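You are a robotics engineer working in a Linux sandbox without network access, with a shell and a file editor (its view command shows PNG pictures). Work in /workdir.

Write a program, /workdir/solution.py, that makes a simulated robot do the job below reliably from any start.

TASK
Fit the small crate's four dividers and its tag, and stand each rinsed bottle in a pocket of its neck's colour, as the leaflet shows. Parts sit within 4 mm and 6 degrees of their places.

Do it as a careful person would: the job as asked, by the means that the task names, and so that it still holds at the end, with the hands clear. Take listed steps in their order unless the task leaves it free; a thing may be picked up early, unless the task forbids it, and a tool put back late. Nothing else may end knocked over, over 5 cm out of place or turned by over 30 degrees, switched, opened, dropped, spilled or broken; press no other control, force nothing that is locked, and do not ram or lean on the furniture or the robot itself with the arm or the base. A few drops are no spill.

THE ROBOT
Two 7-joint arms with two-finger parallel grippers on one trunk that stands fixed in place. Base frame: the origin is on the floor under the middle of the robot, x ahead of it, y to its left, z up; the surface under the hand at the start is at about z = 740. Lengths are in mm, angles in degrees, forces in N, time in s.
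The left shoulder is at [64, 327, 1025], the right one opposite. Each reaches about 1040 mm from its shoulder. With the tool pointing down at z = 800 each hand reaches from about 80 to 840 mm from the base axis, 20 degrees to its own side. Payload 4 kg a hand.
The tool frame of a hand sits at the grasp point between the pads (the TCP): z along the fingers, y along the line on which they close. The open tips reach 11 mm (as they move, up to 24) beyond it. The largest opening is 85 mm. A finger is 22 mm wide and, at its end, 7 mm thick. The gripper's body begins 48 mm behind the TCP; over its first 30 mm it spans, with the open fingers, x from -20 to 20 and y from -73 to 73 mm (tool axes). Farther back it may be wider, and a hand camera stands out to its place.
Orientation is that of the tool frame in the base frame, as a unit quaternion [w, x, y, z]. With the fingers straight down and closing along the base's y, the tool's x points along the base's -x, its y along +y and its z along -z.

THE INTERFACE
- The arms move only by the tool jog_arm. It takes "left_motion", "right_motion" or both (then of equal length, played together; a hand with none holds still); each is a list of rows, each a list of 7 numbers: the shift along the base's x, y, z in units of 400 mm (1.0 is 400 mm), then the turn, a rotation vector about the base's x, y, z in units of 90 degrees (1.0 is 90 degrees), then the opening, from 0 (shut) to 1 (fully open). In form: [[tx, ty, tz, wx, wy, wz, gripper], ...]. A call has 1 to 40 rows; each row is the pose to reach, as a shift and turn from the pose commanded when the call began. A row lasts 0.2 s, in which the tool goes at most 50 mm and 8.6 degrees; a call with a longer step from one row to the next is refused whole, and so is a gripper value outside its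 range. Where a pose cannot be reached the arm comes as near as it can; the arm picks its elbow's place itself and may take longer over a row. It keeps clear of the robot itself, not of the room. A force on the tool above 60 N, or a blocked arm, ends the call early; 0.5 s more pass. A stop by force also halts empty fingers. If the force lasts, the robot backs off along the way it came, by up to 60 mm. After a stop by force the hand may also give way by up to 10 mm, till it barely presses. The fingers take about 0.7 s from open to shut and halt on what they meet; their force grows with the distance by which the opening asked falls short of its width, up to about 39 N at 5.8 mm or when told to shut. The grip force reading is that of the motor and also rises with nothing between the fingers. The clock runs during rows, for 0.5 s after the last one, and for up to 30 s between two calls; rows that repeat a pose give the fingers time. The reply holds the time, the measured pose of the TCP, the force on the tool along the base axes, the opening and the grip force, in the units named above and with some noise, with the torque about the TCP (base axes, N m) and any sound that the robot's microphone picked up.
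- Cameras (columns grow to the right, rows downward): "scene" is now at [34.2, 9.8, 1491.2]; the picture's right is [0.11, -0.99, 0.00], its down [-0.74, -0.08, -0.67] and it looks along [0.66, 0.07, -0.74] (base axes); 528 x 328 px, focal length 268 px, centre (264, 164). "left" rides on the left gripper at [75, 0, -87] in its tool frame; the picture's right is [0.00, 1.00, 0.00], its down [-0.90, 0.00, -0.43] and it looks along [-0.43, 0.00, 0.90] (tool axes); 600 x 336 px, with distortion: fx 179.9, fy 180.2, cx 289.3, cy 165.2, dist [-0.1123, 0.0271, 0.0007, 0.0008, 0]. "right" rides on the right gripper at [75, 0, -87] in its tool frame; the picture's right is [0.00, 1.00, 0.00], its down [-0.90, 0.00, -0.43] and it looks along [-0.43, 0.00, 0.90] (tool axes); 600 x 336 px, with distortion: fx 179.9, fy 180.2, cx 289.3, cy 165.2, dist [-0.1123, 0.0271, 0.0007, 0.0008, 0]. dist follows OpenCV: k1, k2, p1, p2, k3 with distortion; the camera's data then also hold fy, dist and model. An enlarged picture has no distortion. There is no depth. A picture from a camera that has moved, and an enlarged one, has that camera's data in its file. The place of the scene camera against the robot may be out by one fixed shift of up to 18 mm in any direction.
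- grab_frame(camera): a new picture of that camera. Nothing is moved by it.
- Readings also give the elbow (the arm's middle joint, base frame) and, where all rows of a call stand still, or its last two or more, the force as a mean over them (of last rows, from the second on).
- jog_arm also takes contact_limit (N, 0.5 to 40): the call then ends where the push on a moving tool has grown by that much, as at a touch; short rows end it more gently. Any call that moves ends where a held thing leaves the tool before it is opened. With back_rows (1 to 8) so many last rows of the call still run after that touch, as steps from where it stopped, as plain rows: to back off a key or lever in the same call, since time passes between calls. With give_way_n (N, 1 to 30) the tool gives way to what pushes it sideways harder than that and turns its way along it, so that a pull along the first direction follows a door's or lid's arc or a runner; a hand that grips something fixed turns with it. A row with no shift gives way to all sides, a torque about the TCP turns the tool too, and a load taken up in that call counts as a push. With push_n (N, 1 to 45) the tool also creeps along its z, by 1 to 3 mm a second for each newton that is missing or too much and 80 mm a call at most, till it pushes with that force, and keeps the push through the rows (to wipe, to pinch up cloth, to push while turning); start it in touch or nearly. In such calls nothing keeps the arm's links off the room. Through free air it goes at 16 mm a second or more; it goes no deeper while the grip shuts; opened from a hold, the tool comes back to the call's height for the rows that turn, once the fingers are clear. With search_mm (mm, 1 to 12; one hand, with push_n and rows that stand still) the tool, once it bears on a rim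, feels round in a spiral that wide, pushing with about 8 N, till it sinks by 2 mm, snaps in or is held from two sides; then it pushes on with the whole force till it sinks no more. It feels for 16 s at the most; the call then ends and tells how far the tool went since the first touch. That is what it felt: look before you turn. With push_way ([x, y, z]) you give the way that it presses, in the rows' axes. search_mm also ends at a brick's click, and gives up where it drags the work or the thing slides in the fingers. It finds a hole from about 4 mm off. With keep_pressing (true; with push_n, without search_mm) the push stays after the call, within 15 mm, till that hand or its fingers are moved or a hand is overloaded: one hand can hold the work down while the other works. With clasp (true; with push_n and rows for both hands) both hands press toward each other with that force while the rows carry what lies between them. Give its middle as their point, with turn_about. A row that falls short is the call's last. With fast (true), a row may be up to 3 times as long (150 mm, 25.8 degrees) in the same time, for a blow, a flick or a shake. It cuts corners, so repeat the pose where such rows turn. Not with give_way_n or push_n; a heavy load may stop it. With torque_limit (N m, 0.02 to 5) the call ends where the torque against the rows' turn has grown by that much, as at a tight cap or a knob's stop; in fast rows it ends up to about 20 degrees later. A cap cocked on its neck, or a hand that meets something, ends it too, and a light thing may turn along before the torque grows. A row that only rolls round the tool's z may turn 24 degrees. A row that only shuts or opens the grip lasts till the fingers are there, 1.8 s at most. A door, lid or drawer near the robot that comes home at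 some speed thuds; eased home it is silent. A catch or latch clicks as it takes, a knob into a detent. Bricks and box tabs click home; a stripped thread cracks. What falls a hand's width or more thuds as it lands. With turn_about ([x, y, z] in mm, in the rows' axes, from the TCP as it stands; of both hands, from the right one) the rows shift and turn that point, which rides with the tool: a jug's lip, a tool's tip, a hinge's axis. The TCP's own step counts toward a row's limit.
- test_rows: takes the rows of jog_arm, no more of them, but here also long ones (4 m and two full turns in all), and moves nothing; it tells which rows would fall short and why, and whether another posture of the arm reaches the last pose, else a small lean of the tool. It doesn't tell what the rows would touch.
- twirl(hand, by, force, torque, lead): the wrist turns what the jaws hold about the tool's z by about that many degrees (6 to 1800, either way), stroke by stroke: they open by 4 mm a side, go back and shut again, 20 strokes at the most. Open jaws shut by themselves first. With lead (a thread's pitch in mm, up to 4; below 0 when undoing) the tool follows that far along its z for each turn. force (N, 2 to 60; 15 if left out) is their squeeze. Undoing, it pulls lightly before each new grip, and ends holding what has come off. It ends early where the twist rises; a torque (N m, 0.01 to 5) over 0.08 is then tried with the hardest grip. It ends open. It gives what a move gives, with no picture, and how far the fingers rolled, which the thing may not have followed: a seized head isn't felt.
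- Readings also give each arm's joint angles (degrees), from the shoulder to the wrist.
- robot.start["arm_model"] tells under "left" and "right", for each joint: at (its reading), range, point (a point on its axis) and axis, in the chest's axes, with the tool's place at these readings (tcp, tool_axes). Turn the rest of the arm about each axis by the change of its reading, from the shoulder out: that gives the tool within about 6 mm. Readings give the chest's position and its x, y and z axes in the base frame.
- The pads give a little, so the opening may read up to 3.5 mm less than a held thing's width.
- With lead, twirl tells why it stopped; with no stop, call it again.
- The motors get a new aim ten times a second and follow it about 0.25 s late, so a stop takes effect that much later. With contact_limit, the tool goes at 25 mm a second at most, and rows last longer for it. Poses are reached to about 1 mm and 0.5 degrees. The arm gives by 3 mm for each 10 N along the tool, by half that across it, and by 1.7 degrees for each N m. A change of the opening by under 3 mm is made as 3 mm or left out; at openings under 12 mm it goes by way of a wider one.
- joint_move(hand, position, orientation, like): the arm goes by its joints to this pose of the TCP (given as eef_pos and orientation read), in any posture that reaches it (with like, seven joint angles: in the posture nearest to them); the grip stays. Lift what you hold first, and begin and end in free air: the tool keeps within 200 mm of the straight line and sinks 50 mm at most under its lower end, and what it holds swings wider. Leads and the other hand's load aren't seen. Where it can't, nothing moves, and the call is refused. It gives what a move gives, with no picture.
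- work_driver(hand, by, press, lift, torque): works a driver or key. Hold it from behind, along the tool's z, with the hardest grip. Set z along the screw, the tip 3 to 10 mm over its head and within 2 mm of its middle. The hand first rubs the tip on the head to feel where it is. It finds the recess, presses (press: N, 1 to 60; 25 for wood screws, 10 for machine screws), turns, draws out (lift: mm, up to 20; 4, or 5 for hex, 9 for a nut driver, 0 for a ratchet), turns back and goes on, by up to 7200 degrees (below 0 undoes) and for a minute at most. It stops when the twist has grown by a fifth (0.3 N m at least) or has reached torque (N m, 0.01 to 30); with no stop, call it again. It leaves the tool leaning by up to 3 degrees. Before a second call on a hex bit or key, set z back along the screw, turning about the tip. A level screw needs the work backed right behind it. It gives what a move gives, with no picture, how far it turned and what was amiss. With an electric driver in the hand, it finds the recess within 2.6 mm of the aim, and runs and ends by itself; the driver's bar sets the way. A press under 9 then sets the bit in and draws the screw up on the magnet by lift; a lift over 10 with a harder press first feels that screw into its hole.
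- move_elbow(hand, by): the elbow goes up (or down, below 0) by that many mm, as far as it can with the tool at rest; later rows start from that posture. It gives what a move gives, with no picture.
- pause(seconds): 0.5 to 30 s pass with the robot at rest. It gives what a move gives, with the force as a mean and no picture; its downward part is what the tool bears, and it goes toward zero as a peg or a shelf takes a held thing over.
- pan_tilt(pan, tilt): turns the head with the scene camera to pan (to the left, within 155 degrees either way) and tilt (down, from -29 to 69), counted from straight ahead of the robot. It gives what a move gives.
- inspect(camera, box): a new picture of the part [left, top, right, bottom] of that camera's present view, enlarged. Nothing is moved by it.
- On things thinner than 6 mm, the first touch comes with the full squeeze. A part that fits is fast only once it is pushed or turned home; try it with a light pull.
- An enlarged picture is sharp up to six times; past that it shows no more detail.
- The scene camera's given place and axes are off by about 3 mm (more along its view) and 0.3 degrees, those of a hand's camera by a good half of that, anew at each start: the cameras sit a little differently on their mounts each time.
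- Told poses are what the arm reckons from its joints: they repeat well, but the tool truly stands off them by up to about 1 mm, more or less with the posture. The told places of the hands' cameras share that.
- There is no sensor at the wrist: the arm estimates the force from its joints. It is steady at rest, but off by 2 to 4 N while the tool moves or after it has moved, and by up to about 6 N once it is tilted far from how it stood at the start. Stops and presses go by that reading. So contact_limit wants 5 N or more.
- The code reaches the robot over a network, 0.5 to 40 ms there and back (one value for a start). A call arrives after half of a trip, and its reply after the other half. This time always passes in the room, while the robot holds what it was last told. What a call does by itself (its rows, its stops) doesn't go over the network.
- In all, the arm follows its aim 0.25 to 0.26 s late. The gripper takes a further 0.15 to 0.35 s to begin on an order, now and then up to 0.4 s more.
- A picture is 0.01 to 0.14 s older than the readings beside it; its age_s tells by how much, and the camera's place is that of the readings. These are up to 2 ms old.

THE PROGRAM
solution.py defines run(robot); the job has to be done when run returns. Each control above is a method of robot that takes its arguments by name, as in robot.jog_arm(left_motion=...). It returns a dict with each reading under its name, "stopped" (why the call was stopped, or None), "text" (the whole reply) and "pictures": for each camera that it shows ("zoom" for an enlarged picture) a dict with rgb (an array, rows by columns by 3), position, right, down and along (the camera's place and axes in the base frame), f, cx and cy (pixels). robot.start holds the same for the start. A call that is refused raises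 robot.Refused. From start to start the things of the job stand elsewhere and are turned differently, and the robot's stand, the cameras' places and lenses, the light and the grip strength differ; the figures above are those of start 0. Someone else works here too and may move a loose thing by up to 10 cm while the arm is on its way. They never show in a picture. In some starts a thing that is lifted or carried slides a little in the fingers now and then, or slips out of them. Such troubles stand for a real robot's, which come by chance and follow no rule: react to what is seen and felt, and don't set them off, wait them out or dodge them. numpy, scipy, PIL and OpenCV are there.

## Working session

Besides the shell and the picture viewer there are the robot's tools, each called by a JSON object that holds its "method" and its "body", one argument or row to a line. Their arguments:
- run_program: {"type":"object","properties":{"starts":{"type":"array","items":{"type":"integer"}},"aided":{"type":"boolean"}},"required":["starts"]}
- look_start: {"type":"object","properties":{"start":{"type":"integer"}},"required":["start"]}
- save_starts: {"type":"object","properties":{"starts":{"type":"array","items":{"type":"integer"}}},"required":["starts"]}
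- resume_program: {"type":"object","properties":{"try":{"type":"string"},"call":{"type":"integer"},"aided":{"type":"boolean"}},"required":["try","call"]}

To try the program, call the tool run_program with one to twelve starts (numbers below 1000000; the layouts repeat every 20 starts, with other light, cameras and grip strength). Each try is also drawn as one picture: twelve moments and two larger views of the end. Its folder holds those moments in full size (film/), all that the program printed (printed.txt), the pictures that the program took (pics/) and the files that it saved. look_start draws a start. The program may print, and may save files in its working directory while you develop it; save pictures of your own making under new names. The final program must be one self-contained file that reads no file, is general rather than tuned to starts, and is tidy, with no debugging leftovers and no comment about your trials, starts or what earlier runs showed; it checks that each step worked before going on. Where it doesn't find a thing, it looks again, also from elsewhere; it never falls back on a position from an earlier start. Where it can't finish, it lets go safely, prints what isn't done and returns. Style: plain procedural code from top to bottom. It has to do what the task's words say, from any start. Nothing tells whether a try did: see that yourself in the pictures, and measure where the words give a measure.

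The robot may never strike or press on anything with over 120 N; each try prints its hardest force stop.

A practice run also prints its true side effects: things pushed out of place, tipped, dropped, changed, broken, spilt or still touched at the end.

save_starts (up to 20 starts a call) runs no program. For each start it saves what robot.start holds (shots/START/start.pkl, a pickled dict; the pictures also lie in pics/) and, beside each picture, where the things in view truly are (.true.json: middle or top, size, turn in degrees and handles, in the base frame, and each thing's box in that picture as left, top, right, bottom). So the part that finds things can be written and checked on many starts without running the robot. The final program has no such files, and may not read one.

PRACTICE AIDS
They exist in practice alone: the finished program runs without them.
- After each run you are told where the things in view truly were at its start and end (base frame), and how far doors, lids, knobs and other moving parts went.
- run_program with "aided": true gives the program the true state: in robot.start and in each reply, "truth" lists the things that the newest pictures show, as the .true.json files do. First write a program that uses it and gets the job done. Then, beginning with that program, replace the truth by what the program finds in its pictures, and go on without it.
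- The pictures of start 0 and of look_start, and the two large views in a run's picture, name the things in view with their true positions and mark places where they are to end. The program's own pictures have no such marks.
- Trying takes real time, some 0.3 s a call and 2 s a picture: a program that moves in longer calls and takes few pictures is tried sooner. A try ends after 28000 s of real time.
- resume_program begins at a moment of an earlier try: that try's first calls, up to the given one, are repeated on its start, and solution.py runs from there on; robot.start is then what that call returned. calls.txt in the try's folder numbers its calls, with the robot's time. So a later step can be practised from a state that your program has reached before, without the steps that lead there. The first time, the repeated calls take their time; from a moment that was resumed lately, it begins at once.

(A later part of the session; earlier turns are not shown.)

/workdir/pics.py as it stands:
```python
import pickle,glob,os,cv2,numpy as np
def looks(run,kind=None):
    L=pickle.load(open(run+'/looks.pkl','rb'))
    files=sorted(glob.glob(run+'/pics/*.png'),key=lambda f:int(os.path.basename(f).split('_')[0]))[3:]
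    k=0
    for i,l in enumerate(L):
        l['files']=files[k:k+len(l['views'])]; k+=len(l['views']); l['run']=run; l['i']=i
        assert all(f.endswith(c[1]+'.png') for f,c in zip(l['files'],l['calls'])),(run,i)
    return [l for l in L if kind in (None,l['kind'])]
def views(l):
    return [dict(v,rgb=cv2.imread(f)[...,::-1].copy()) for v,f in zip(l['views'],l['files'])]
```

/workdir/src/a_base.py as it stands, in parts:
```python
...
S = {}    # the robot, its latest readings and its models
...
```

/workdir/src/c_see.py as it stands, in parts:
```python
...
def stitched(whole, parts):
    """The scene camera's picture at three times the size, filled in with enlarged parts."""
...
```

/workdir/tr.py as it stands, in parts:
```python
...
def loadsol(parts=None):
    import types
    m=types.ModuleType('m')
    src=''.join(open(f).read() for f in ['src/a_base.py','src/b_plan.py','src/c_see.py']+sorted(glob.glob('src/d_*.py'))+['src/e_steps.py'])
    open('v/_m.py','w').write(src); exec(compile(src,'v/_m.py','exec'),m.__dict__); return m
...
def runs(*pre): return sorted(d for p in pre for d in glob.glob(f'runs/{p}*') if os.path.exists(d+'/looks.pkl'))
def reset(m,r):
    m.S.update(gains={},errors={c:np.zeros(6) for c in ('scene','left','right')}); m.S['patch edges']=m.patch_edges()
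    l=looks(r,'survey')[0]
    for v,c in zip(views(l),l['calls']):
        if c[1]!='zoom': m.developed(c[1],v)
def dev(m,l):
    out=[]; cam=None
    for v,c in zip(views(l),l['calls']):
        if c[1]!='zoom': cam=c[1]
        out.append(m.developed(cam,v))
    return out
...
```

```bash
cd /workdir && cat src/e_steps.py
```

```text
# ---------------------------------------------------------------------------- taking and putting

def holding(hand):
    load = S["load"][hand]
    return load is not None and abs(opening(hand) - load["width"]) < max(1.5, 0.12 * load["width"])


def take(hand, what, grip, width):
    """Creep the last bit to a grip pose, shut the fingers and check what is between them."""
    move(hand, (grip[0] + 36.0 * unit(pose(hand)[0] - grip[0]), grip[1]), step=30.0)
    if feel(hand, grip):
        raise Setback(f"something is in the way of {what}")
    wide = S["grip"][hand]
    set_grip(hand, 0.0)
    S["load"][hand] = {"what": what, "width": width, "wide": wide, "trail": [pose(hand)]}
    if not holding(hand):
        raise Setback(f"{what} is not between the fingers")


def carry(hand, *poses, step=35.0):
    load = S["load"][hand]
    for goal in poses:
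        move(hand, goal, step=step)
        load["trail"].append(goal)
        if not holding(hand):
            raise Setback(f"{load['what']} left the fingers")


def release(hand, away):
    """Open the fingers and draw them straight away."""
    set_grip(hand, S["load"][hand]["wide"])
    S["load"][hand] = None
    move(hand, shifted(hand, away), step=30.0)


def lower_in(hand, entry, depth, slack, nudges):
    """Lower the load from the entry pose by depth, or to a touch within slack of that.

    Where it lands on a rim instead, it is lifted and tried again a little to the side.
    """
    for nudge in nudges:
        p, R = entry[0] + nudge, entry[1]
        move(hand, (p, R), step=20.0)
        touched = feel(hand, (p - UP * depth, R), first=26.0, last=14.0)
        if not holding(hand):
            raise Setback(f"{S['load'][hand]['what']} left the fingers")
        if not touched or pose(hand)[0][2] < p[2] - depth + slack:
            return
        move(hand, (p, R), step=20.0)
    raise Setback(f"{S['load'][hand]['what']} does not go in")


def press_home(hand, what, top, R):
    """Press on a part's top edge with shut fingers and tell by the touch that it is down."""
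    tips = np.array([[x, 0.0, TIP] for x in (-11.0, 11.0)]) @ R.T
    goal = top - tips[tips[:, 2].argmin()] * [0.0, 0.0, 1.0] - tips.mean(0) * [1.0, 1.0, 0.0]
    set_grip(hand, 0.0)
    move(hand, (at_height(goal, pose(hand)[0][2]), R))
    touched = feel(hand, (goal - UP * 12.0, R), limit=10.0, last=20.0)
    proud = pose(hand)[0][2] - goal[2]
    move(hand, shifted(hand, UP * 30.0))
    if not touched or proud > 3.5:
        raise Setback(f"{what} is not seated")


# ---------------------------------------------------------------------------- truing the cameras

def calibrate(hand):
    """Look at the crate with the hand rolled three ways, and learn how its camera sits on its mount."""
    middle = at_height(W["crate"], RIM)
    toward = heading(middle - S["arm"][hand]["shoulder"])
    options = list(itertools.product((0, 14, 27, 40), (175.0, 215.0, 260.0), (0, -30, 30), (0, -40, 40)))
    routes = []
    for tilt, back, swivel, first in options:
        R = pointing(toward + swivel, tilt)
        routes.append([(middle - back * R[:, 2], R @ yawed(first + roll)) for roll in (-80.0, 0.0, 80.0)])
    costs = [tilt / 2.0 + (back - 175.0) / 5.0 + (abs(swivel) + abs(first)) / 20.0 for tilt, back, swivel, first in options]
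    looks = []
    for goal in routes[begin_route(hand, "a view of the crate", routes, costs, FULL_OPENING)]:
        move(hand, goal)
        looks.append(crate_pictures(hand))
    true_hand_camera(hand, looks)
    go_home(hand)


# ---------------------------------------------------------------------------- bringing the crate into reach

def reach_left_over(crates):
    """For rows of crate places: how much of the arms' reach is left at the hardest job."""
    middle, along = crates[:, 0] + 1j * crates[:, 1], np.exp(1j * np.radians(crates[:, 2]))

    def left_over(hand, spot, height, lean, tilts):
        shoulder, tilts = S["arm"][hand]["shoulder"], np.radians(tilts)[:, None]
        wrist = spot + lean * WRIST_BACK * np.sin(tilts)
        rise_of_wrist = height + WRIST_BACK * np.cos(tilts) - shoulder[2]
        span = np.hypot(abs(wrist - complex(*shoulder[:2])), rise_of_wrist)
        return np.minimum(WRIST_REACH - span, W["left_bound"] - 75.0 - wrist.imag).max(0)

    left = [left_over("left", middle + offset * along, PLATE_CARRY, along * lean, PLATE_TILTS)
            for offset, lean in ((0.0, 1.0), (-PITCH, 1j), (PITCH, 1j))]
    for corner in (1.5 + 0.5j, 1.5 - 0.5j, -1.5 + 0.5j, -1.5 - 0.5j):
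        spot = middle + corner * PITCH * along
        inward = complex(*S["arm"]["left"]["shoulder"][:2]) - spot
        left.append(left_over("left", spot, BOTTLE_CARRY, inward / abs(inward), [BOTTLE_TILTS[-1] - 5.0]))
    left.append(np.maximum(*[left_over(hand, middle + HOLDER_X * along, TAG_CARRY, along, TAG_TILTS)
                             for hand in HANDS]))
    return np.min(left, axis=0)


def room_for_crate(crates):
    """For rows of crate places: how far its outline keeps from the table's ends and each other thing."""
    edge = np.linspace(-1.0, 1.0, 9)
    outline = np.concatenate([edge * CRATE_HALF[0] + side * 1j * CRATE_HALF[1] for side in (1, -1)]
                             + [side * CRATE_HALF[0] + 1j * edge[1:-1] * CRATE_HALF[1] for side in (1, -1)])
    flat = (crates[:, :1] + 1j * crates[:, 1:2]) + outline * np.exp(1j * np.radians(crates[:, 2:]))
    points = np.stack([flat.real, flat.imag, np.full(flat.shape, TABLE + 20.0)], -1)
    gaps = ([wall_distance(points) - 30.0] + [bottle_distance(points, bottle) for bottle in W["bottles"]]
            + [box_distance(points, *box) for name, box in W["boxes"].items() if name != "crate"])
    return np.stack(gaps, 1).min(2)


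def better_crate_places():
    """Places to which the crate can be slid and where the jobs are in reach, with their costs."""
    crate = W["crate"]
    changes = np.array(list(itertools.product(range(-200, 21, 10), range(-160, 161, 20), range(-105, 106, 15))))
    left = reach_left_over(crate + changes)
    useful = left > reach_left_over(crate[None])[0] + 10.0
    changes, left = changes[useful], left[useful]
    if len(changes) == 0:
        return [], []
    way = np.min([room_for_crate(crate + f * changes) for f in np.linspace(0.125, 1.0, 8)], axis=0)
    costs = (np.hypot(changes[:, 0], changes[:, 1]) / 20.0 + abs(changes[:, 2]) / 10.0
             + 2.0 * np.maximum(0.0, 25.0 - left) + np.maximum(0.0, 30.0 - way).max(1))
    fit = np.flatnonzero((way >= np.minimum(12.0, room_for_crate(crate[None]) - 1.0)).all(1))
    fit = fit[np.argsort(costs[fit])[:6]]
    return crate + changes[fit], costs[fit]


def wall_grip(crate, spot, yaw, lift=0.0):
    return placed(crate, [*spot, RIM - 4.0 + lift]), pointing(crate[2] + yaw)


def bring_crate_into_reach():
    """Where some job in the crate would be out of reach, take it by a wall and slide it nearer."""
    if any("side" in bottle for bottle in W["bottles"]) or reach_left_over(W["crate"][None])[0] >= 0.0:
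        return
    crate = W["crate"]
    spots = [((x * PITCH, y * WALL_MIDDLE), yaw) for x in (-1.5, -0.5, 0.5, 1.5) for y in (1, -1) for yaw in (0, 180)]
    options, routes, costs = [], [], []
    for (goal, cost), (spot, yaw) in itertools.product(zip(*better_crate_places()), spots):
        options.append((goal, spot, yaw))
        routes.append([wall_grip(crate, spot, yaw, 140.0)]
                      + [wall_grip(crate + f * (goal - crate), spot, yaw) for f in np.linspace(0.0, 1.0, 5)]
                      + [wall_grip(goal, spot, yaw, 60.0)])
        costs.append(cost + abs(spot[0]) / 10.0)
    if not routes:
        return
    goal, spot, yaw = options[begin_route("left", "the crate's wall", routes, costs, 36.0)]
    see_crate("left")
    crate = W["crate"]
    move("left", wall_grip(crate, spot, yaw, 50.0))
    take("left", "the crate's wall", wall_grip(crate, spot, yaw), WALL_THICK)
    S["load"]["left"]["trail"] = []
    move("left", wall_grip(crate, spot, yaw, 6.0))
    goal[2] = crate[2] + wrapped(goal[2] - crate[2])
    count = math.ceil(max(np.hypot(*(goal - crate)[:2]) / 10.0, abs(goal[2] - crate[2]) / 3.5))
    slide = [wall_grip(crate + k / count * (goal - crate), spot, yaw, 6.0) for k in range(1, count + 1)]
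    stopped = send("left", slide + [wall_grip(goal, spot, yaw, lift) for lift in (6.0, 3.0, 0.0)], contact_limit=20.0)
    release("left", UP * 140.0)
    if stopped:
        raise Setback("the crate met something while it was slid")
    set_crate(goal)
    see_crate("left")


# ---------------------------------------------------------------------------- the dividers

def groove(length, offset):
    """Where a divider belongs: x, y and yaw."""
    x, y, _ = placed(W["crate"], [offset, 0.0, 0.0])
    return np.array([x, y, W["crate"][2] + (0.0 if length == LONG else 90.0)])


def along_line(place, z, yaw, tilt):
    """The tool over a plate's middle and in its plane, turned the way that is nearer to yaw."""
    return at_height(place, z), pointing(place[2] + 180.0 * round((yaw - place[2]) / 180.0), tilt)


def plate_route(plate, target, yaws, tilt, height):
    """Look, over the rack, grip, lifted, carried, over the groove, lowered."""
    lowest = FLOOR + PLATE_GRIP if plate["length"] == LONG else FLOOR + DIVIDER_HEIGHT + TIP + 6.0
    return ([along_line(plate["place"], RACK_FLOOR + DIVIDER_HEIGHT + 155.0, yaws[0], 0.0)]
            + [along_line(plate["place"], z, yaws[0], tilt)
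               for z in (RACK_FLOOR + PLATE_GRIP + 50.0, RACK_FLOOR + PLATE_GRIP, height)]
            + [along_line(target, z, yaws[1], tilt) for z in (height, PLATE_CARRY, lowest)])


def plate_cost(routes, length):
    """What speaks against routes for the divider that hangs from the hand."""
    P, R = sampled([route[3:6] for route in routes])
    along = np.cross(R[..., 1], UP)
    points = np.stack([P + t * along - UP * drop for t in np.linspace(-length / 2, length / 2, 11)
                       for drop in (0.0, 50.0, PLATE_GRIP)], -2)
    return penalty(clearance(points, 3.0, None).min(1), 6.0, 30.0)


def fit_divider(length, offset):
    what = "the long divider" if length == LONG else "a short divider"
    bring_crate_into_reach()
    if divider_is_in(length, offset):
        return
    target = groove(length, offset)
    options = [(plate, (plate["place"][2] + first, target[2] + second), tilt, height)
               for plate in W["plates"] if plate["length"] == length
               for first in (0.0, 180.0) for second in (0.0, 180.0)
               for tilt in PLATE_TILTS for height in (PLATE_CARRY, PLATE_CARRY + 112.0)
               if abs(wrapped(plate["place"][2] + first - target[2] - second)) < 150.0]
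    if not options:
        raise Setback(f"{what} is not in the rack")
    routes = [plate_route(option[0], target, *option[1:]) for option in options]
    costs = plate_cost(routes, length) + [abs(tilt) / 2.0 + (height - PLATE_CARRY) / 8.0 for _, _, tilt, height in options]
    plate, yaws, tilt, height = options[begin_route("left", what, routes, costs, PLATE_OPENING)]

    see_plate("left", plate)
    route = plate_route(plate, target, yaws, tilt, height)
    move("left", route[1])
    take("left", what, route[2], THICK - 0.3)
    carry("left", *route[3:6])
    W["plates"] = [one for one in W["plates"] if one is not plate]

    see_crate("left")
    target = groove(length, offset)
    entry = along_line(target, PLATE_CARRY, yaws[1], tilt)
    nudges = np.array(NUDGES) @ yawed(target[2]).T
    lower_in("left", entry, entry[0][2] - route[6][0][2] + (3.0 if length == LONG else 0.0), 22.0, nudges)
    release("left", UP * (FLOOR + DIVIDER_HEIGHT + TIP + 25.0 - pose("left")[0][2]))
    press_home("left", what, at_height(target, FLOOR + DIVIDER_HEIGHT), entry[1])
    move("left", route[5])
    see_crate("left")
    if not see_divider_in("left", length, offset):
        raise Setback(f"{what} is not in its grooves")


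# ---------------------------------------------------------------------------- the bottles

def level_path(start, goal, spare):
    """The corners of a level path for a carried bottle, round those that stand."""
    shoulder = S["arm"]["left"]["shoulder"][:2]
    ends = np.array([start[:2], goal[:2]])
    grid = np.mgrid[220:900:40, -300:600:40].reshape(2, -1).T
    out = np.linalg.norm(grid - shoulder, axis=1)
    usable = ((out > 260.0) & (out < np.linalg.norm(ends - shoulder, axis=1).max())
              & (grid[:, 0] < ends[:, 0].max() + 30.0) & (grid[:, 1] < W["left_bound"] - 110.0))
    nodes = np.vstack([ends, grid[usable]])
    gap = np.full((len(nodes), len(nodes)), 999.0)
    for bottle in W["bottles"]:
        if bottle is not spare and is_upright(bottle):
            gap = np.minimum(gap, segment_distance(bottle["foot"][:2], nodes[:, None], nodes[None]))
    cost = (np.linalg.norm(nodes[:, None] - nodes[None], axis=-1) + 60.0
            + 10.0 * penalty(gap, 56.0, 68.0) + 4.0 * np.maximum(0.0, 90.0 - gap))
    total, before = dijkstra(cost, indices=1, return_predecessors=True)
    if total[0] > 10.0 * UNFIT:
        raise Setback("the bottles leave no way through")
    path = [0]
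    while path[-1] != 1:
        path.append(before[path[-1]])
    return nodes[path]


def delivery(corners, target, yaws, tilt):
    """The poses along a level path, turning evenly from one yaw to the other, and down to the target."""
    run = np.cumsum([0.0, *np.linalg.norm(np.diff(corners, axis=0), axis=1)])
    turned = yaws[0] + wrapped(yaws[1] - yaws[0]) * run / max(run[-1], 1.0)
    return ([(at_height(corner, BOTTLE_CARRY), pointing(yaw, tilt)) for corner, yaw in zip(corners, turned)]
            + [(target + UP * COLLAR_GRIP, pointing(turned[-1], tilt))])


def outward(point):
    return heading(point - S["arm"]["left"]["shoulder"])


def collar_look(foot, R):
    """A pose over an upright bottle from which the hand's camera sees the collar from the side."""
    ahead = np.cross(R[:, 1], -UP)
    offset = R @ CAMERA @ ahead
    shift = max(0.0, 65.0 - offset) if offset > 40.0 else -70.0 - offset
    return foot + (COLLAR_GRIP + 70.0) * UP + shift * ahead, R


def grip_collar(bottle, R):
    grip = bottle["foot"] + COLLAR_GRIP * bottle["axis"]
    move("left", (grip + 70.0 * UP, R))
    take("left", f"the {bottle['colour']} bottle", (grip, R), 2 * COLLAR_RADIUS)


def take_by_collar(bottle, target, yaws, strictness):
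    """Take an upright bottle so that it can go on to the target; return the yaws and tilt for that."""
    what = f"the {bottle['colour']} bottle"
    corners = level_path(bottle["foot"], target, bottle)
    options, routes, costs = [], [], []
    for first, second, tilt in itertools.product(yaws, SWIVELS, BOTTLE_TILTS):
        p, R = bottle["foot"] + COLLAR_GRIP * bottle["axis"], pointing(first, tilt)
        options.append(((first, outward(target) + second), tilt))
        way = delivery(corners, target, *options[-1])
        routes.append([collar_look(bottle["foot"], R), (p + 70.0 * UP, R), (p, R), *way,
                       (way[-1][0] + 70.0 * UP, way[-1][1]), collar_look(target, way[-1][1])])
        costs.append(tilt / 3.0 + abs(second) / 20.0 + strictness * abs(first - yaws[0]))
    chosen = options[begin_route("left", what, routes, costs, COLLAR_OPENING, bottle)]
    see_bottle("left", bottle)
    grip_collar(bottle, pointing(chosen[0][0], chosen[1]))
    S["load"]["left"].update(bottle=bottle, tilt=chosen[1])
    return chosen


def bottle_cost(routes, bottle):
    """What speaks against routes for the bottle that the hand holds by its body."""
    P, R = sampled([route[2:] for route in routes])
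    axes = np.array([route[1][1].T @ bottle["axis"] for route in routes])
    heights = np.array([20.0, 60.0, 100.0, 140.0, 180.0, 215.0]) - BODY_GRIP
    points = P[..., None, :] + heights[:, None] * np.einsum("nkij,nj->nki", R, axes)[..., None, :]
    gap = np.minimum(clearance(points, BOTTLE_RADIUS, bottle), low_clearance(points, BOTTLE_RADIUS))
    return penalty(gap.min(1), 8.0, 25.0)


def upending_route(bottle, side, spot, yaw):
    """Look, grip, lifted and held out upright, for a lying bottle."""
    p, across = bottle["foot"] + BODY_GRIP * bottle["axis"], np.cross(UP, bottle["axis"])
    off_middle = np.dot(p - at_height(W["boxes"]["tub"][0], p[2]), across)
    lean = 0.12 * np.sign(off_middle) if 80.0 < abs(off_middle) < 170.0 else 0.0     # away from the tub's wall
    R = frame(lean * across - UP, side * bottle["axis"])
    return [(p - 150.0 * R[:, 2] + 20.0 * R[:, 0], R), (p - BODY_SHORT * R[:, 2], R), (at_height(p, HAND_OVER), R),
            (at_height(spot, HAND_OVER), frame(yawed(yaw)[:, 0], side * UP))]


def hold_out_upright(bottle):
    """The right hand takes a lying bottle and holds it out upright; return the yaw of its fingers."""
    what = f"the lying {bottle['colour']} bottle"
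    options = list(itertools.product((1, -1), itertools.product((380, 450, 520), (-40, -110, -180, -250)), (70, 90, 110)))
    routes = [upending_route(bottle, *option) for option in options]
    spans = [wrist_span("left", at_height(spot, BOTTLE_CARRY), pointing(yaw - 90.0, 12.0)) for _, spot, yaw in options]
    costs = (bottle_cost(routes, bottle) + penalty(WRIST_REACH + 20.0 - np.array(spans), 0.0, 70.0)
             + [8.0 * (side < 0) for side, _, _ in options])
    routes = [route + [(route[-1][0] - 100.0 * route[-1][1][:, 2], route[-1][1])] for route in routes]
    side, spot, yaw = options[begin_route("right", what, routes, costs, BODY_OPENING, bottle)]

    see_bottle("right", bottle)
    route = upending_route(bottle, side, spot, yaw)
    move("right", (route[1][0] - 70.0 * route[1][1][:, 2], route[1][1]))
    take("right", what, route[1], 2 * BOTTLE_RADIUS)
    carry("right", *route[2:])
    p, R = pose("right")
    bottle["axis"] = side * R[:, 0]
    bottle["foot"] = p + BODY_SHORT * R[:, 2] - BODY_GRIP * bottle["axis"]
    return yaw


def set_bottle_down(bottle, target, R, nudges):
    """Lower the bottle that the left hand holds over the target until it stands, and let go."""
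    lower_in("left", (at_height(target, BOTTLE_CARRY), R), BOTTLE_CARRY - target[2] - COLLAR_GRIP + 6.0, 34.0, nudges)
    bottle.update(foot=at_height(pose("left")[0], target[2]), axis=UP)
    release("left", UP * 70.0)


def centre_in_pocket(bottle, side, R):
    """Look where a bottle stands in its pocket, and lift it to the middle while it is off."""
    for _ in range(6):
        move("left", collar_look(bottle["foot"], R))
        see_bottle_in_crate("left", bottle)
        miss = at_height(pocket(W["crate"], bottle["colour"], side) - bottle["foot"], 0.0)
        if np.linalg.norm(miss) > 16.0:
            raise Setback(f"the {bottle['colour']} bottle does not stand in its pocket")
        bottle["side"] = side
        if np.linalg.norm(miss) < CENTRED:
            return
        grip_collar(bottle, R)
        grip = pose("left")[0]
        move("left", (grip + 6.0 * UP, R), (grip + 6.0 * UP + miss, R))
        feel("left", (grip + miss - 3.0 * UP, R), last=9.0)
        bottle["foot"] = bottle["foot"] + miss
        release("left", UP * 70.0)
    raise Setback(f"the {bottle['colour']} bottle does not stay in the middle of its pocket")


def free_spot(bottle):
    """A clear place on which to stand a bottle: between things, so that the table is sure to be there."""
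    spots = np.mgrid[200:900:15, -100:600:15, int(TABLE):int(TABLE) + 1].reshape(3, -1).T.astype(float)
    spots = spots[Delaunay(W["ground"]).find_simplex(spots[:, :2]) >= 0]
    room = [wall_distance(spots) - 30.0] + [box_distance(spots, *box) - 20.0 for box in W["boxes"].values()]
    room += [bottle_distance(spots + 25.0 * UP, one) for one in W["bottles"] if one is not bottle]
    out = np.linalg.norm((spots - S["arm"]["left"]["shoulder"])[:, :2], axis=1)
    worth = np.minimum(np.min(room, axis=0), 110.0) - 0.5 * np.maximum(0.0, abs(out - 480.0) - 130.0)
    if worth.max() < BOTTLE_RADIUS + 10.0:
        raise Setback("there is no room on the table for a bottle")
    return spots[worth.argmax()]


def stand_on_table(bottle, target, yaws, tilt):
    carry("left", *delivery(level_path(pose("left")[0], target, bottle), target, yaws, tilt)[:-1])
    set_bottle_down(bottle, target, pose("left")[1], np.zeros((1, 3)))


def make_room():
    """Stand the bottle that is nearest to where a hand found no way somewhere else."""
    crowded, W["crowded"] = W["crowded"], []
    loose = [bottle for bottle in W["bottles"] if is_upright(bottle) and "side" not in bottle]
    gaps = [np.linalg.norm(crowded - bottle["foot"][:2], axis=1).min() for bottle in loose]
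    near = [k for k in np.argsort(gaps) if 25.0 < gaps[k] < 220.0]
    if near:
        bottle = loose[near[0]]
        target = free_spot(bottle)
        stand_on_table(bottle, target, *take_by_collar(bottle, target, outward(bottle["foot"]) + SWIVELS, 0.05))


def crate_bottle(colour, rank):
    """Stand a bottle in the far (rank 0) or the near (rank 1) pocket of its colour."""
    bring_crate_into_reach()
    sides = sorted((1, -1), key=lambda side: -np.linalg.norm(pocket(W["crate"], colour, side) - S["arm"]["left"]["shoulder"]))
    mine = [bottle for bottle in W["bottles"] if bottle["colour"] == colour]
    free = [side for side in sides if all(bottle.get("side") != side for bottle in mine)]
    if len(free) < 2 - rank:
        return
    waiting = sorted((bottle for bottle in mine if "side" not in bottle), key=is_upright)
    if not waiting:
        raise Setback(f"no {colour} bottle is to be seen")
    bottle, side = waiting[-1], free[0]
    target = pocket(W["crate"], colour, side)

    if is_upright(bottle):
        yaws, tilt = take_by_collar(bottle, target, outward(bottle["foot"]) + SWIVELS, 0.05)
    else:
        rise("left")
        if np.linalg.norm(pose("left")[0][:2] - S["arm"]["right"]["shoulder"][:2]) < 650.0:
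            go_home("left")
        yaws = hold_out_upright(bottle) - 90.0 + np.array([0, -12, 12])
        yaws, tilt = take_by_collar(bottle, target, yaws, 1.5)
        S["load"]["right"]["wide"] = FULL_OPENING
        release("right", -100.0 * pose("right")[1][:, 2])
    carry("left", *delivery(level_path(pose("left")[0], target, bottle), target, yaws, tilt)[:-1])

    see_crate("left")
    target = pocket(W["crate"], colour, side)
    set_bottle_down(bottle, target, pointing(yaws[1], tilt), 2.5 * np.array(NUDGES) @ yawed(W["crate"][2]).T)
    centre_in_pocket(bottle, side, pointing(yaws[1], tilt))
    go_home("right")


# ---------------------------------------------------------------------------- the tag

def edge_grip(place, z, toward, tilt):
    """The tool at the tag's edges, its fingers leaning toward that heading; under 0 the camera is behind."""
    yaw = place[2] + 90.0 + 180.0 * round((toward - place[2] - 90.0) / 180.0)
    return at_height(place, z) - 3.0 * yawed(yaw)[:, 0], pointing(yaw + 180.0 * (tilt < 0), tilt)


def holder():
    x, y, _ = placed(W["crate"], [HOLDER_X, 0.0, 0.0])
    return np.array([x, y, W["crate"][2] + 90.0])


def tag_route(toward, tilt):
    """Look, grip, lifted, beside the crate, off the holder, lowered."""
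    p, R = edge_grip(W["tag"], RACK_FLOOR + TAG_GRIP, toward, tilt)
    over, out = edge_grip(holder(), TAG_CARRY, W["crate"][2] + 180.0, tilt), yawed(W["crate"][2])[:, 0]
    return [(p - 90.0 * R[:, 2], R), (p, R), (at_height(p, CLUTTER_TOP + 50.0), R),
            (at_height(over[0], CLUTTER_TOP + 50.0) + 30.0 * out, over[1]), (over[0] + 12.0 * out, over[1]),
            (at_height(over[0], HOLDER_FLOOR + TAG_GRIP + 5.0), over[1])]


def fit_tag():
    what = "the tag"
    if W["tag"] is None:
        raise Setback("the tag is not to be seen")
    if np.linalg.norm(W["tag"][:2] - holder()[:2]) < 15.0:
        return
    for hand in HANDS:
        go_home(hand)
    options = [(W["tag"][2] + turn, sign * tilt) for turn in (90.0, -90.0) for sign in (-1, 1) for tilt in TAG_TILTS
               if abs(wrapped(W["tag"][2] + turn - W["crate"][2] - 180.0)) < 150.0]
    routes = [tag_route(*option) for option in options]
    routes = [route[:2] + [within_reach_of_either(goal) for goal in route[2:4]] + route[4:] for route in routes]
    costs = [abs(tilt) / 4.0 for _, tilt in options]
    hand = min(HANDS, key=lambda hand: choose(hand, routes, costs, TAG_OPENING)[2])
    toward, tilt = options[begin_route(hand, what, routes, costs, TAG_OPENING)]

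    see_tag(hand)
    route = tag_route(toward, tilt)
    take(hand, what, route[1], TAG_WIDTH)
    carry(hand, *[within_reach(hand, *goal) for goal in route[2:4]], route[4])

    see_crate(hand)
    entry = edge_grip(holder(), HOLDER_TOP + TAG_GRIP + 7.0, W["crate"][2] + 180.0, tilt)
    move(hand, (entry[0] + 8.0 * yawed(W["crate"][2])[:, 0], entry[1]), step=20.0)
    nudges = np.array(NUDGES) @ yawed(holder()[2]).T
    lower_in(hand, entry, entry[0][2] - route[5][0][2], 10.0, 0.7 * nudges)
    release(hand, UP * 40.0)
    press_home(hand, what, at_height(holder(), HOLDER_FLOOR + TAG_HEIGHT), entry[1])
    W["tag"] = holder()


def within_reach_of_either(goal):
    return min((within_reach(hand, *goal) for hand in HANDS), key=lambda near: np.linalg.norm(near[0] - goal[0]))


# ---------------------------------------------------------------------------- the job

def put_back(hand):
    """Return what the hand holds to where it came from, or stand a bottle on the table."""
    load = S["load"][hand]
    if "bottle" in load:
        target = free_spot(load["bottle"])
        yaws = heading(np.cross(pose(hand)[1][:, 1], -UP)), outward(target)
        move(hand, (at_height(pose(hand)[0], BOTTLE_CARRY), pose(hand)[1]))
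        stand_on_table(load["bottle"], target, yaws, load["tilt"])
    elif load["trail"]:
        move(hand, *load["trail"][:0:-1], step=30.0)
        feel(hand, load["trail"][0])


def let_go(hand):
    if S["load"][hand] is not None:
        release(hand, UP * 60.0)


def clear_hands():
    """Leave both hands empty and out of the way, whatever went before."""
    for hand in HANDS:
        steps = [put_back] if holding(hand) and not (hand == "left" and holding("right")) else []
        for step in steps + [let_go, go_home]:
            try:
                step(hand)
            except (Setback, S["robot"].Refused) as trouble:
                print(f"While clearing the {hand} hand: {trouble}")


def attempt(what, step, *arguments):
    """Do a step; after a setback, clear the hands, look at everything anew and try again."""
    for _ in range(5):
        try:
            if W["stale"]:
                survey()
            if len(W["crowded"]):
                make_room()
            step(*arguments)
            return True
        except (Setback, S["robot"].Refused) as trouble:
            print(f"Setback with {what}: {trouble}")
            clear_hands()
            W["stale"] = True
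    return False


def run(robot):
    S.update(robot=robot, now=robot.start, load=dict.fromkeys(HANDS), grip=dict.fromkeys(HANDS, FULL_OPENING),
             arm={hand: read_arm_model(robot.start, hand) for hand in HANDS}, aim={})
    for hand in HANDS:
        note_aim(hand)
    begin_seeing()
    clear_hands()
    steps = [(f"the {hand} camera", calibrate, hand) for hand in HANDS] + [("the long divider", fit_divider, LONG, 0.0)]
    steps += [(f"short divider {k + 1}", fit_divider, SHORT, (k - 1) * PITCH) for k in range(3)]
    steps += [(f"{colour} bottle {rank + 1}", crate_bottle, colour, rank) for colour in COLOURS for rank in (0, 1)]
    steps += [("the tag", fit_tag)]
    undone = [step[0] for step in steps if not attempt(*step)]
    clear_hands()
    print("Not done: " + ", ".join(undone) if undone else "The dividers, the bottles and the tag are in the crate.")
```

```bash
cd /workdir && cat src/b_plan.py
```

```text
# ---------------------------------------------------------------------------- the arms' model

def read_arm_model(start, hand):
    model = start["arm_model"][hand]
    chest, axes = np.array(start["chest position"]), np.array(start["chest axes"]).T
    spin = np.array([np.cross(np.eye(3), axis) for axis in unit(np.array(model["axis"]) @ axes.T)])
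    points = np.array(model["point"]) @ axes.T + chest
    return {"at": np.array(model["at"]), "range": np.array(model["range"]), "points": points,
            "axes": unit(np.array(model["axis"]) @ axes.T), "spin": spin, "spin2": spin @ spin,
            "tcp": axes @ model["tcp"] + chest, "tool": axes @ np.array(model["tool_axes"]).T,
            "shoulder": at_height(points[0], points[1][2])}


def forward(hand, q):
    """For rows of joint angles: the TCP, the tool's frame, and each joint's point and axis."""
    arm = S["arm"][hand]
    change = np.radians(np.atleast_2d(q) - arm["at"])[..., None, None]
    turns = np.eye(3) + np.sin(change) * arm["spin"] + (1 - np.cos(change)) * arm["spin2"]
    R, t = np.tile(np.eye(3), (len(turns), 1, 1)), np.zeros((len(turns), 3))
    points, axes = np.zeros((2, len(turns), 7, 3))
    for j in range(7):
        points[:, j], axes[:, j] = R @ arm["points"][j] + t, R @ arm["axes"][j]
        R = R @ turns[:, j]
        t = points[:, j] - R @ arm["points"][j]
    return R @ arm["tcp"] + t, R @ arm["tool"], points, axes


def inverse(hand, p, R, q, rounds):
    """Joint angles near q for the poses, by least motion as in jog_arm, and how far they miss."""
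    low, high = S["arm"][hand]["range"].T
    for _ in range(rounds):
        tcp, tool, points, axes = forward(hand, q)
        error = np.hstack([(p - tcp) / 300.0, np.radians(turn_between(tool, R))])
        jacobian = np.concatenate([np.cross(axes, tcp[:, None] - points) / 300.0, axes], 2)
        square = jacobian.transpose(0, 2, 1) @ jacobian + 1e-3 * np.eye(6)
        change = (jacobian @ np.linalg.solve(square, error[..., None]))[..., 0]
        change *= np.minimum(1.0, 0.5 / (abs(change).max(1, keepdims=True) + 1e-9))
        q = np.clip(q + np.degrees(change), low, high)
    return q, 300.0 * np.linalg.norm(error, axis=1)


def hand_balls(width):
    """Balls (x, y, z, radius) in the tool's frame that enclose the hand; the first six are its fingers."""
    pairs = [(0, width / 2 + 4, 12, 10), (0, width / 2 + 7, -10, 12), (0, width / 2 + 20, -36, 14),
             (0, 52, -70, 18), (0, 20, -66, 21), (58, 25, -150, 25)]
    single = [(-38, 0, -96, 19), (-38, 0, -122, 19), (82, 0, -104, 27), (0, 0, -115, 41),
              (0, 0, -165, 41), (0, 0, -215, 41), (0, 0, -262, 45), (0, 0, -WRIST_BACK, 50)]
    return np.array([(x, side * y, z, r) for x, y, z, r in pairs for side in (1, -1)] + single, float)


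def balls_at(p, R, balls):
    return p[..., None, :] + balls[:, :3] @ np.swapaxes(R, -1, -2)


def link_balls(points):
    """Middles of balls of radius 50 along the upper arm and the forearm."""
    shoulder, elbow, wrist = points[:, 1], points[:, 3], points[:, 5]
    return np.stack([shoulder + f * (elbow - shoulder) for f in (0.4, 0.6, 0.8, 1.0)]
                    + [elbow + f * (wrist - elbow) for f in (0.25, 0.5, 0.75)], 1)


def arm_balls(hand, q, width):
    """Middles and radii of the balls that enclose a whole arm."""
    tcp, tool, points, _ = forward(hand, q)
    balls = hand_balls(width)
    return (np.concatenate([balls_at(tcp, tool, balls), link_balls(points)], 1),
            np.concatenate([balls[:, 3], np.full(7, 50.0)]))


# ---------------------------------------------------------------------------- choosing routes

def penalty(margin, hard, soft):
    """0 where the margin is ample, growing as it shrinks, and unfit under the hard bound."""
    return 30.0 * np.clip((soft - margin) / (soft - hard), 0.0, 3.0) ** 2 + UNFIT * (margin < hard)


def is_upright(bottle):
    return bottle["axis"][2] > 0.9


def bottle_distance(points, bottle):
    foot, axis = bottle["foot"], bottle["axis"]
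    body = segment_distance(points, foot + 25.0 * axis, foot + 125.0 * axis) - BOTTLE_RADIUS
    neck = segment_distance(points, foot + 125.0 * axis, foot + 213.0 * axis) - COLLAR_RADIUS - 3.0
    return np.minimum(body, neck)


def wall_distance(points):
    """Walls stand left of and behind the table, no nearer than the things on it."""
    return np.minimum(W["left_bound"] - points[..., 1], W["far_bound"] - points[..., 0])


def clearance(points, radii, spare):
    """How far the balls keep from the standing bottles, the walls and the robot's mast."""
    gap = np.minimum(wall_distance(points), np.linalg.norm(points[..., :2], axis=-1) - 110.0)
    for bottle in W["bottles"]:
        if bottle is not spare and is_upright(bottle):
            gap = np.minimum(gap, bottle_distance(points, bottle))
    return (gap - radii).min(-1)


def low_clearance(points, radii):
    """How far the balls keep from the table, the crate, the rack and the tub."""
    gap = points[..., 2] - TABLE
    for place, half, top in W["boxes"].values():
        gap = np.minimum(gap, box_distance(points, place, half, top))
    return (gap - radii).min(-1)


def posture_cost(hand, q, width):
    """What speaks against postures: joints near their ends, links near the room or the other arm."""
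    low, high = S["arm"][hand]["range"].T
    points, radii = arm_balls(hand, q, width)
    theirs, their_radii = arm_balls(other(hand), joints(other(hand)), opening(other(hand)))
    apart = np.linalg.norm(points[:, :, None] - theirs[0], axis=-1) - radii[:, None] - their_radii
    return (penalty(np.minimum(q - low, high - q).min(1), 4.0, 20.0)
            + 0.5 * np.minimum(penalty(abs(q[:, 5]), 0.0, 20.0), 60.0)
            + penalty(clearance(points[:, -7:], radii[-7:], None), 0.0, 40.0)
            + penalty(points[:, -7:, 2].min(1) - 50.0 - RIM, 0.0, 40.0)
            + penalty(apart.min((1, 2)), 15.0, 50.0))


def wrist_span(hand, p, R):
    return np.linalg.norm(p - WRIST_BACK * R[..., 2] - S["arm"][hand]["shoulder"], axis=-1)


def within_reach(hand, p, R):
    """The pose, drawn level toward the shoulder as far as the arm's length asks."""
    out = p - WRIST_BACK * R[:, 2] - S["arm"][hand]["shoulder"]
    level = np.hypot(out[0], out[1])
    allowed = math.sqrt(max((WRIST_REACH - 15.0) ** 2 - out[2] ** 2, 100.0 ** 2))
    return p - at_height(out, 0.0) * max(0.0, 1.0 - allowed / level), R


def raised(hand, p, R):
    """The pose, lifted until the whole hand is over everything on the table."""
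    balls = hand_balls(FULL_OPENING)
    lowest = (balls_at(p, R, balls)[:, 2] - balls[:, 3]).min()
    return within_reach(hand, p + UP * max(0.0, CLUTTER_TOP + 10.0 - lowest), R)


def sampled(routes):
    """Routes of equally many poses, filled in with poses along their straight moves."""
    P = np.array([[p for p, _ in route] for route in routes])
    R = np.array([[r for _, r in route] for route in routes])
    places, frames = [P[:, 0]], [R[:, 0]]
    for k in range(1, P.shape[1]):
        shift, turn = P[:, k] - P[:, k - 1], turn_between(R[:, k - 1], R[:, k])
        count = math.ceil(max(np.linalg.norm(shift, axis=1).max() / 35.0,
                              np.linalg.norm(turn, axis=1).max() / 12.0, 0.1))
        for f in np.arange(1, count + 1) / count:
            places.append(P[:, k - 1] + f * shift)
            frames.append(turn_by(f * turn) @ R[:, k - 1])
    return np.stack(places, 1), np.stack(frames, 1)


def hand_cost(hand, routes, width, spare=None):
    """What speaks against routes, as far as the hand alone tells."""
    P, R = sampled(routes)
    balls = hand_balls(width)
    points = balls_at(P, R, balls)
    return (penalty(clearance(points, balls[:, 3], spare).min(1), 1.0, 18.0)
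            + penalty(low_clearance(points[..., 6:, :], balls[6:, 3]).min(1), 1.0, 12.0)
            + penalty(WRIST_REACH + 12.0 - wrist_span(hand, P, R).max(1), 0.0, 45.0))


def swing_cost(hand, start, goals):
    """What speaks against going by the joints from one posture to each of the goals."""
    q = (start + np.linspace(0.05, 1.0, 14)[:, None, None] * (goals - start)).reshape(-1, 7)
    points, radii = arm_balls(hand, q, FULL_OPENING)
    cost = (posture_cost(hand, q, FULL_OPENING)
            + penalty((points[..., 2] - radii).min(1) - CLUTTER_TOP, -20.0, 0.0)
            + penalty((wall_distance(points) - radii).min(1), -10.0, 10.0))
    return cost.reshape(14, -1).max(0) + abs(goals - start).max(1) / 15.0


def seeds(hand, p, R):
    """Postures to search from: the elbow up and swung to either side, the hand rolled both ways."""
    out = p - WRIST_BACK * R[:, 2] - S["arm"][hand]["shoulder"]
    toward = heading(out) * (-1.0 if hand == "left" else 1.0)
    return [[toward + swing, 25.0, 1.2 * swing, 85.0, 0.0, 65.0, roll]
            for swing in (-35.0, 0.0, 25.0, 50.0) for roll in (-110.0, 0.0, 110.0)]


def choose(hand, routes, costs, width, spare=None):
    """The best of the routes: its number, the posture in which to come down to it and its cost."""
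    routes = [[raised(hand, *route[0])] + route for route in routes]
    costs = np.asarray(costs, float) + hand_cost(hand, routes, width, spare)
    best = None, None, UNFIT
    for batch in np.array_split(np.argsort(costs), math.ceil(len(costs) / 24))[:5]:
        if costs[batch[0]] >= best[2]:
            break
        starts = [[joints(hand)] + seeds(hand, *routes[i][0]) for i in batch]
        which = np.repeat(np.arange(len(batch)), len(starts[0]))
        P, R = sampled([routes[i] for i in batch])
        first, miss = inverse(hand, P[which, 0], R[which, 0], np.concatenate(starts), 25)
        which, first = which[miss < 2.0], first[miss < 2.0]
        if len(which) == 0:
            continue
        q, worst = first, np.zeros(len(which))
        for k in range(P.shape[1]):
            q, miss = inverse(hand, P[which, k], R[which, k], q, 3)
            worst = np.maximum(worst, posture_cost(hand, q, width) + UNFIT * (miss > 4.0))
        coming = np.minimum(swing_cost(hand, joints(hand), first), 15.0 + swing_cost(hand, HOME, first))
        total = costs[batch[which]] + worst + coming
        k = total.argmin()
        if total[k] < best[2]:
            best = int(batch[which[k]]), first[k], total[k]
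    return best


def swing(hand, goal, splits=2):
    """Go to a posture by the joints, in shorter legs if the robot refuses the whole."""
    start = joints(hand)
    if abs(goal - start).max() < 1.5:
        return
    tcp, tool, _, _ = forward(hand, goal)
    x, y, z, w = Rotation.from_matrix(tool[0]).as_quat()
    try:
        reply = call("joint_move", hand=hand, position=tcp[0].tolist(), like=goal.tolist(),
                     orientation=[float(w), float(x), float(y), float(z)])
    except S["robot"].Refused as refusal:
        if splits == 0:
            raise Setback(str(refusal))
        swing(hand, (start + goal) / 2, splits - 1)
        swing(hand, goal, splits - 1)
        return
    note_aim(hand, None if reply["stopped"] else (tcp[0], tool[0]))
    if reply["stopped"]:
        raise Setback(reply["stopped"])


def rise(hand):
    """Lift the hand over everything on the table."""
    goal = raised(hand, *pose(hand))
    if np.linalg.norm(goal[0] - pose(hand)[0]) > 8.0:
        move(hand, goal)


def go_home(hand):
    if abs(joints(hand) - HOME).max() > 25.0 or np.linalg.norm(pose(hand)[0] - forward(hand, HOME)[0][0]) > 10.0:
        rise(hand)
        if joints(hand)[1] < -25.0:        # the upper arm leans out: raise it before it swings round
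            swing(hand, joints(hand) + (HOME - joints(hand)) * [0.25, 0.85, 0.25, 0.25, 0.25, 0.25, 0.25])
        swing(hand, HOME)


def begin_route(hand, what, routes, costs, width, spare=None):
    """Choose among the routes, bring the hand to the first pose of the best and return its number."""
    rise(hand)
    best, posture, _ = choose(hand, routes, costs, width, spare)
    if best is None:
        W["crowded"] = np.array([p[:2] for p, _ in routes[0] if p[2] < CLUTTER_TOP]).reshape(-1, 2)
        raise Setback(f"the {hand} hand has no clear way to {what}")
    if swing_cost(hand, joints(hand), posture[None])[0] > 15.0 + swing_cost(hand, HOME, posture[None])[0]:
        swing(hand, HOME)
    set_grip(hand, width)
    swing(hand, posture)
    move(hand, routes[best][0])
    return best
```

```bash
cd /workdir && export OMP_NUM_THREADS=1 && cat > t_pan.py <<'E'
from tr import *
m=loadsol()
for r in runs('010'):
    reset(m,r); L=looks(r,'survey')
    print(r,len(L),m.S['gains'])
    for k,l in enumerate(L):
        V=dev(m,l); p=m.stitched(V[0],V[1:10]); print(p['rgb'].shape,p['f'],p['position'])
        cv2.imwrite(f'v/pan_{r[-2:]}_{k}.png',(np.clip(p['rgb'][...,::-1],0,1)*255).astype(np.uint8))
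E
python3 t_pan.py
```

```text
runs/010_start20 2 {'scene': array([0.88, 0.99, 1.16], dtype=float32), 'left': array([0.89, 1.  , 1.15], dtype=float32), 'right': array([0.94, 0.98, 1.09], dtype=float32)}
(984, 1584, 3) 790.8000000000001 [  32.5    3.1 1488.2]
(984, 1584, 3) 790.8000000000001 [  32.5    3.1 1488.2]
runs/010_start23 2 {'scene': array([0.96, 0.99, 1.05], dtype=float32), 'left': array([0.95, 0.99, 1.06], dtype=float32), 'right': array([0.94, 0.99, 1.08], dtype=float32)}
(984, 1584, 3) 773.4000000000001 [  32.5    3.2 1488.1]
(984, 1584, 3) 773.4000000000001 [  32.5    3.2 1488.1]
runs/010_start33 2 {'scene': array([0.96, 0.99, 1.05], dtype=float32), 'left': array([0.93, 0.99, 1.09], dtype=float32), 'right': array([0.95, 0.99, 1.08], dtype=float32)}
(984, 1584, 3) 601.5 [  32.6    3.  1488.2]
(984, 1584, 3) 601.5 [  32.6    3.  1488.2]
runs/010_start36 3 {'scene': array([0.93, 1.  , 1.09], dtype=float32), 'left': array([0.97, 0.99, 1.05], dtype=float32), 'right': array([0.95, 1.  , 1.06], dtype=float32)}
(984, 1584, 3) 632.0999999999999 [  32.6    3.1 1488.2]
(984, 1584, 3) 632.0999999999999 [  32.6    3.1 1488.2]
(984, 1584, 3) 632.0999999999999 [  32.6    3.1 1488.2]
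```

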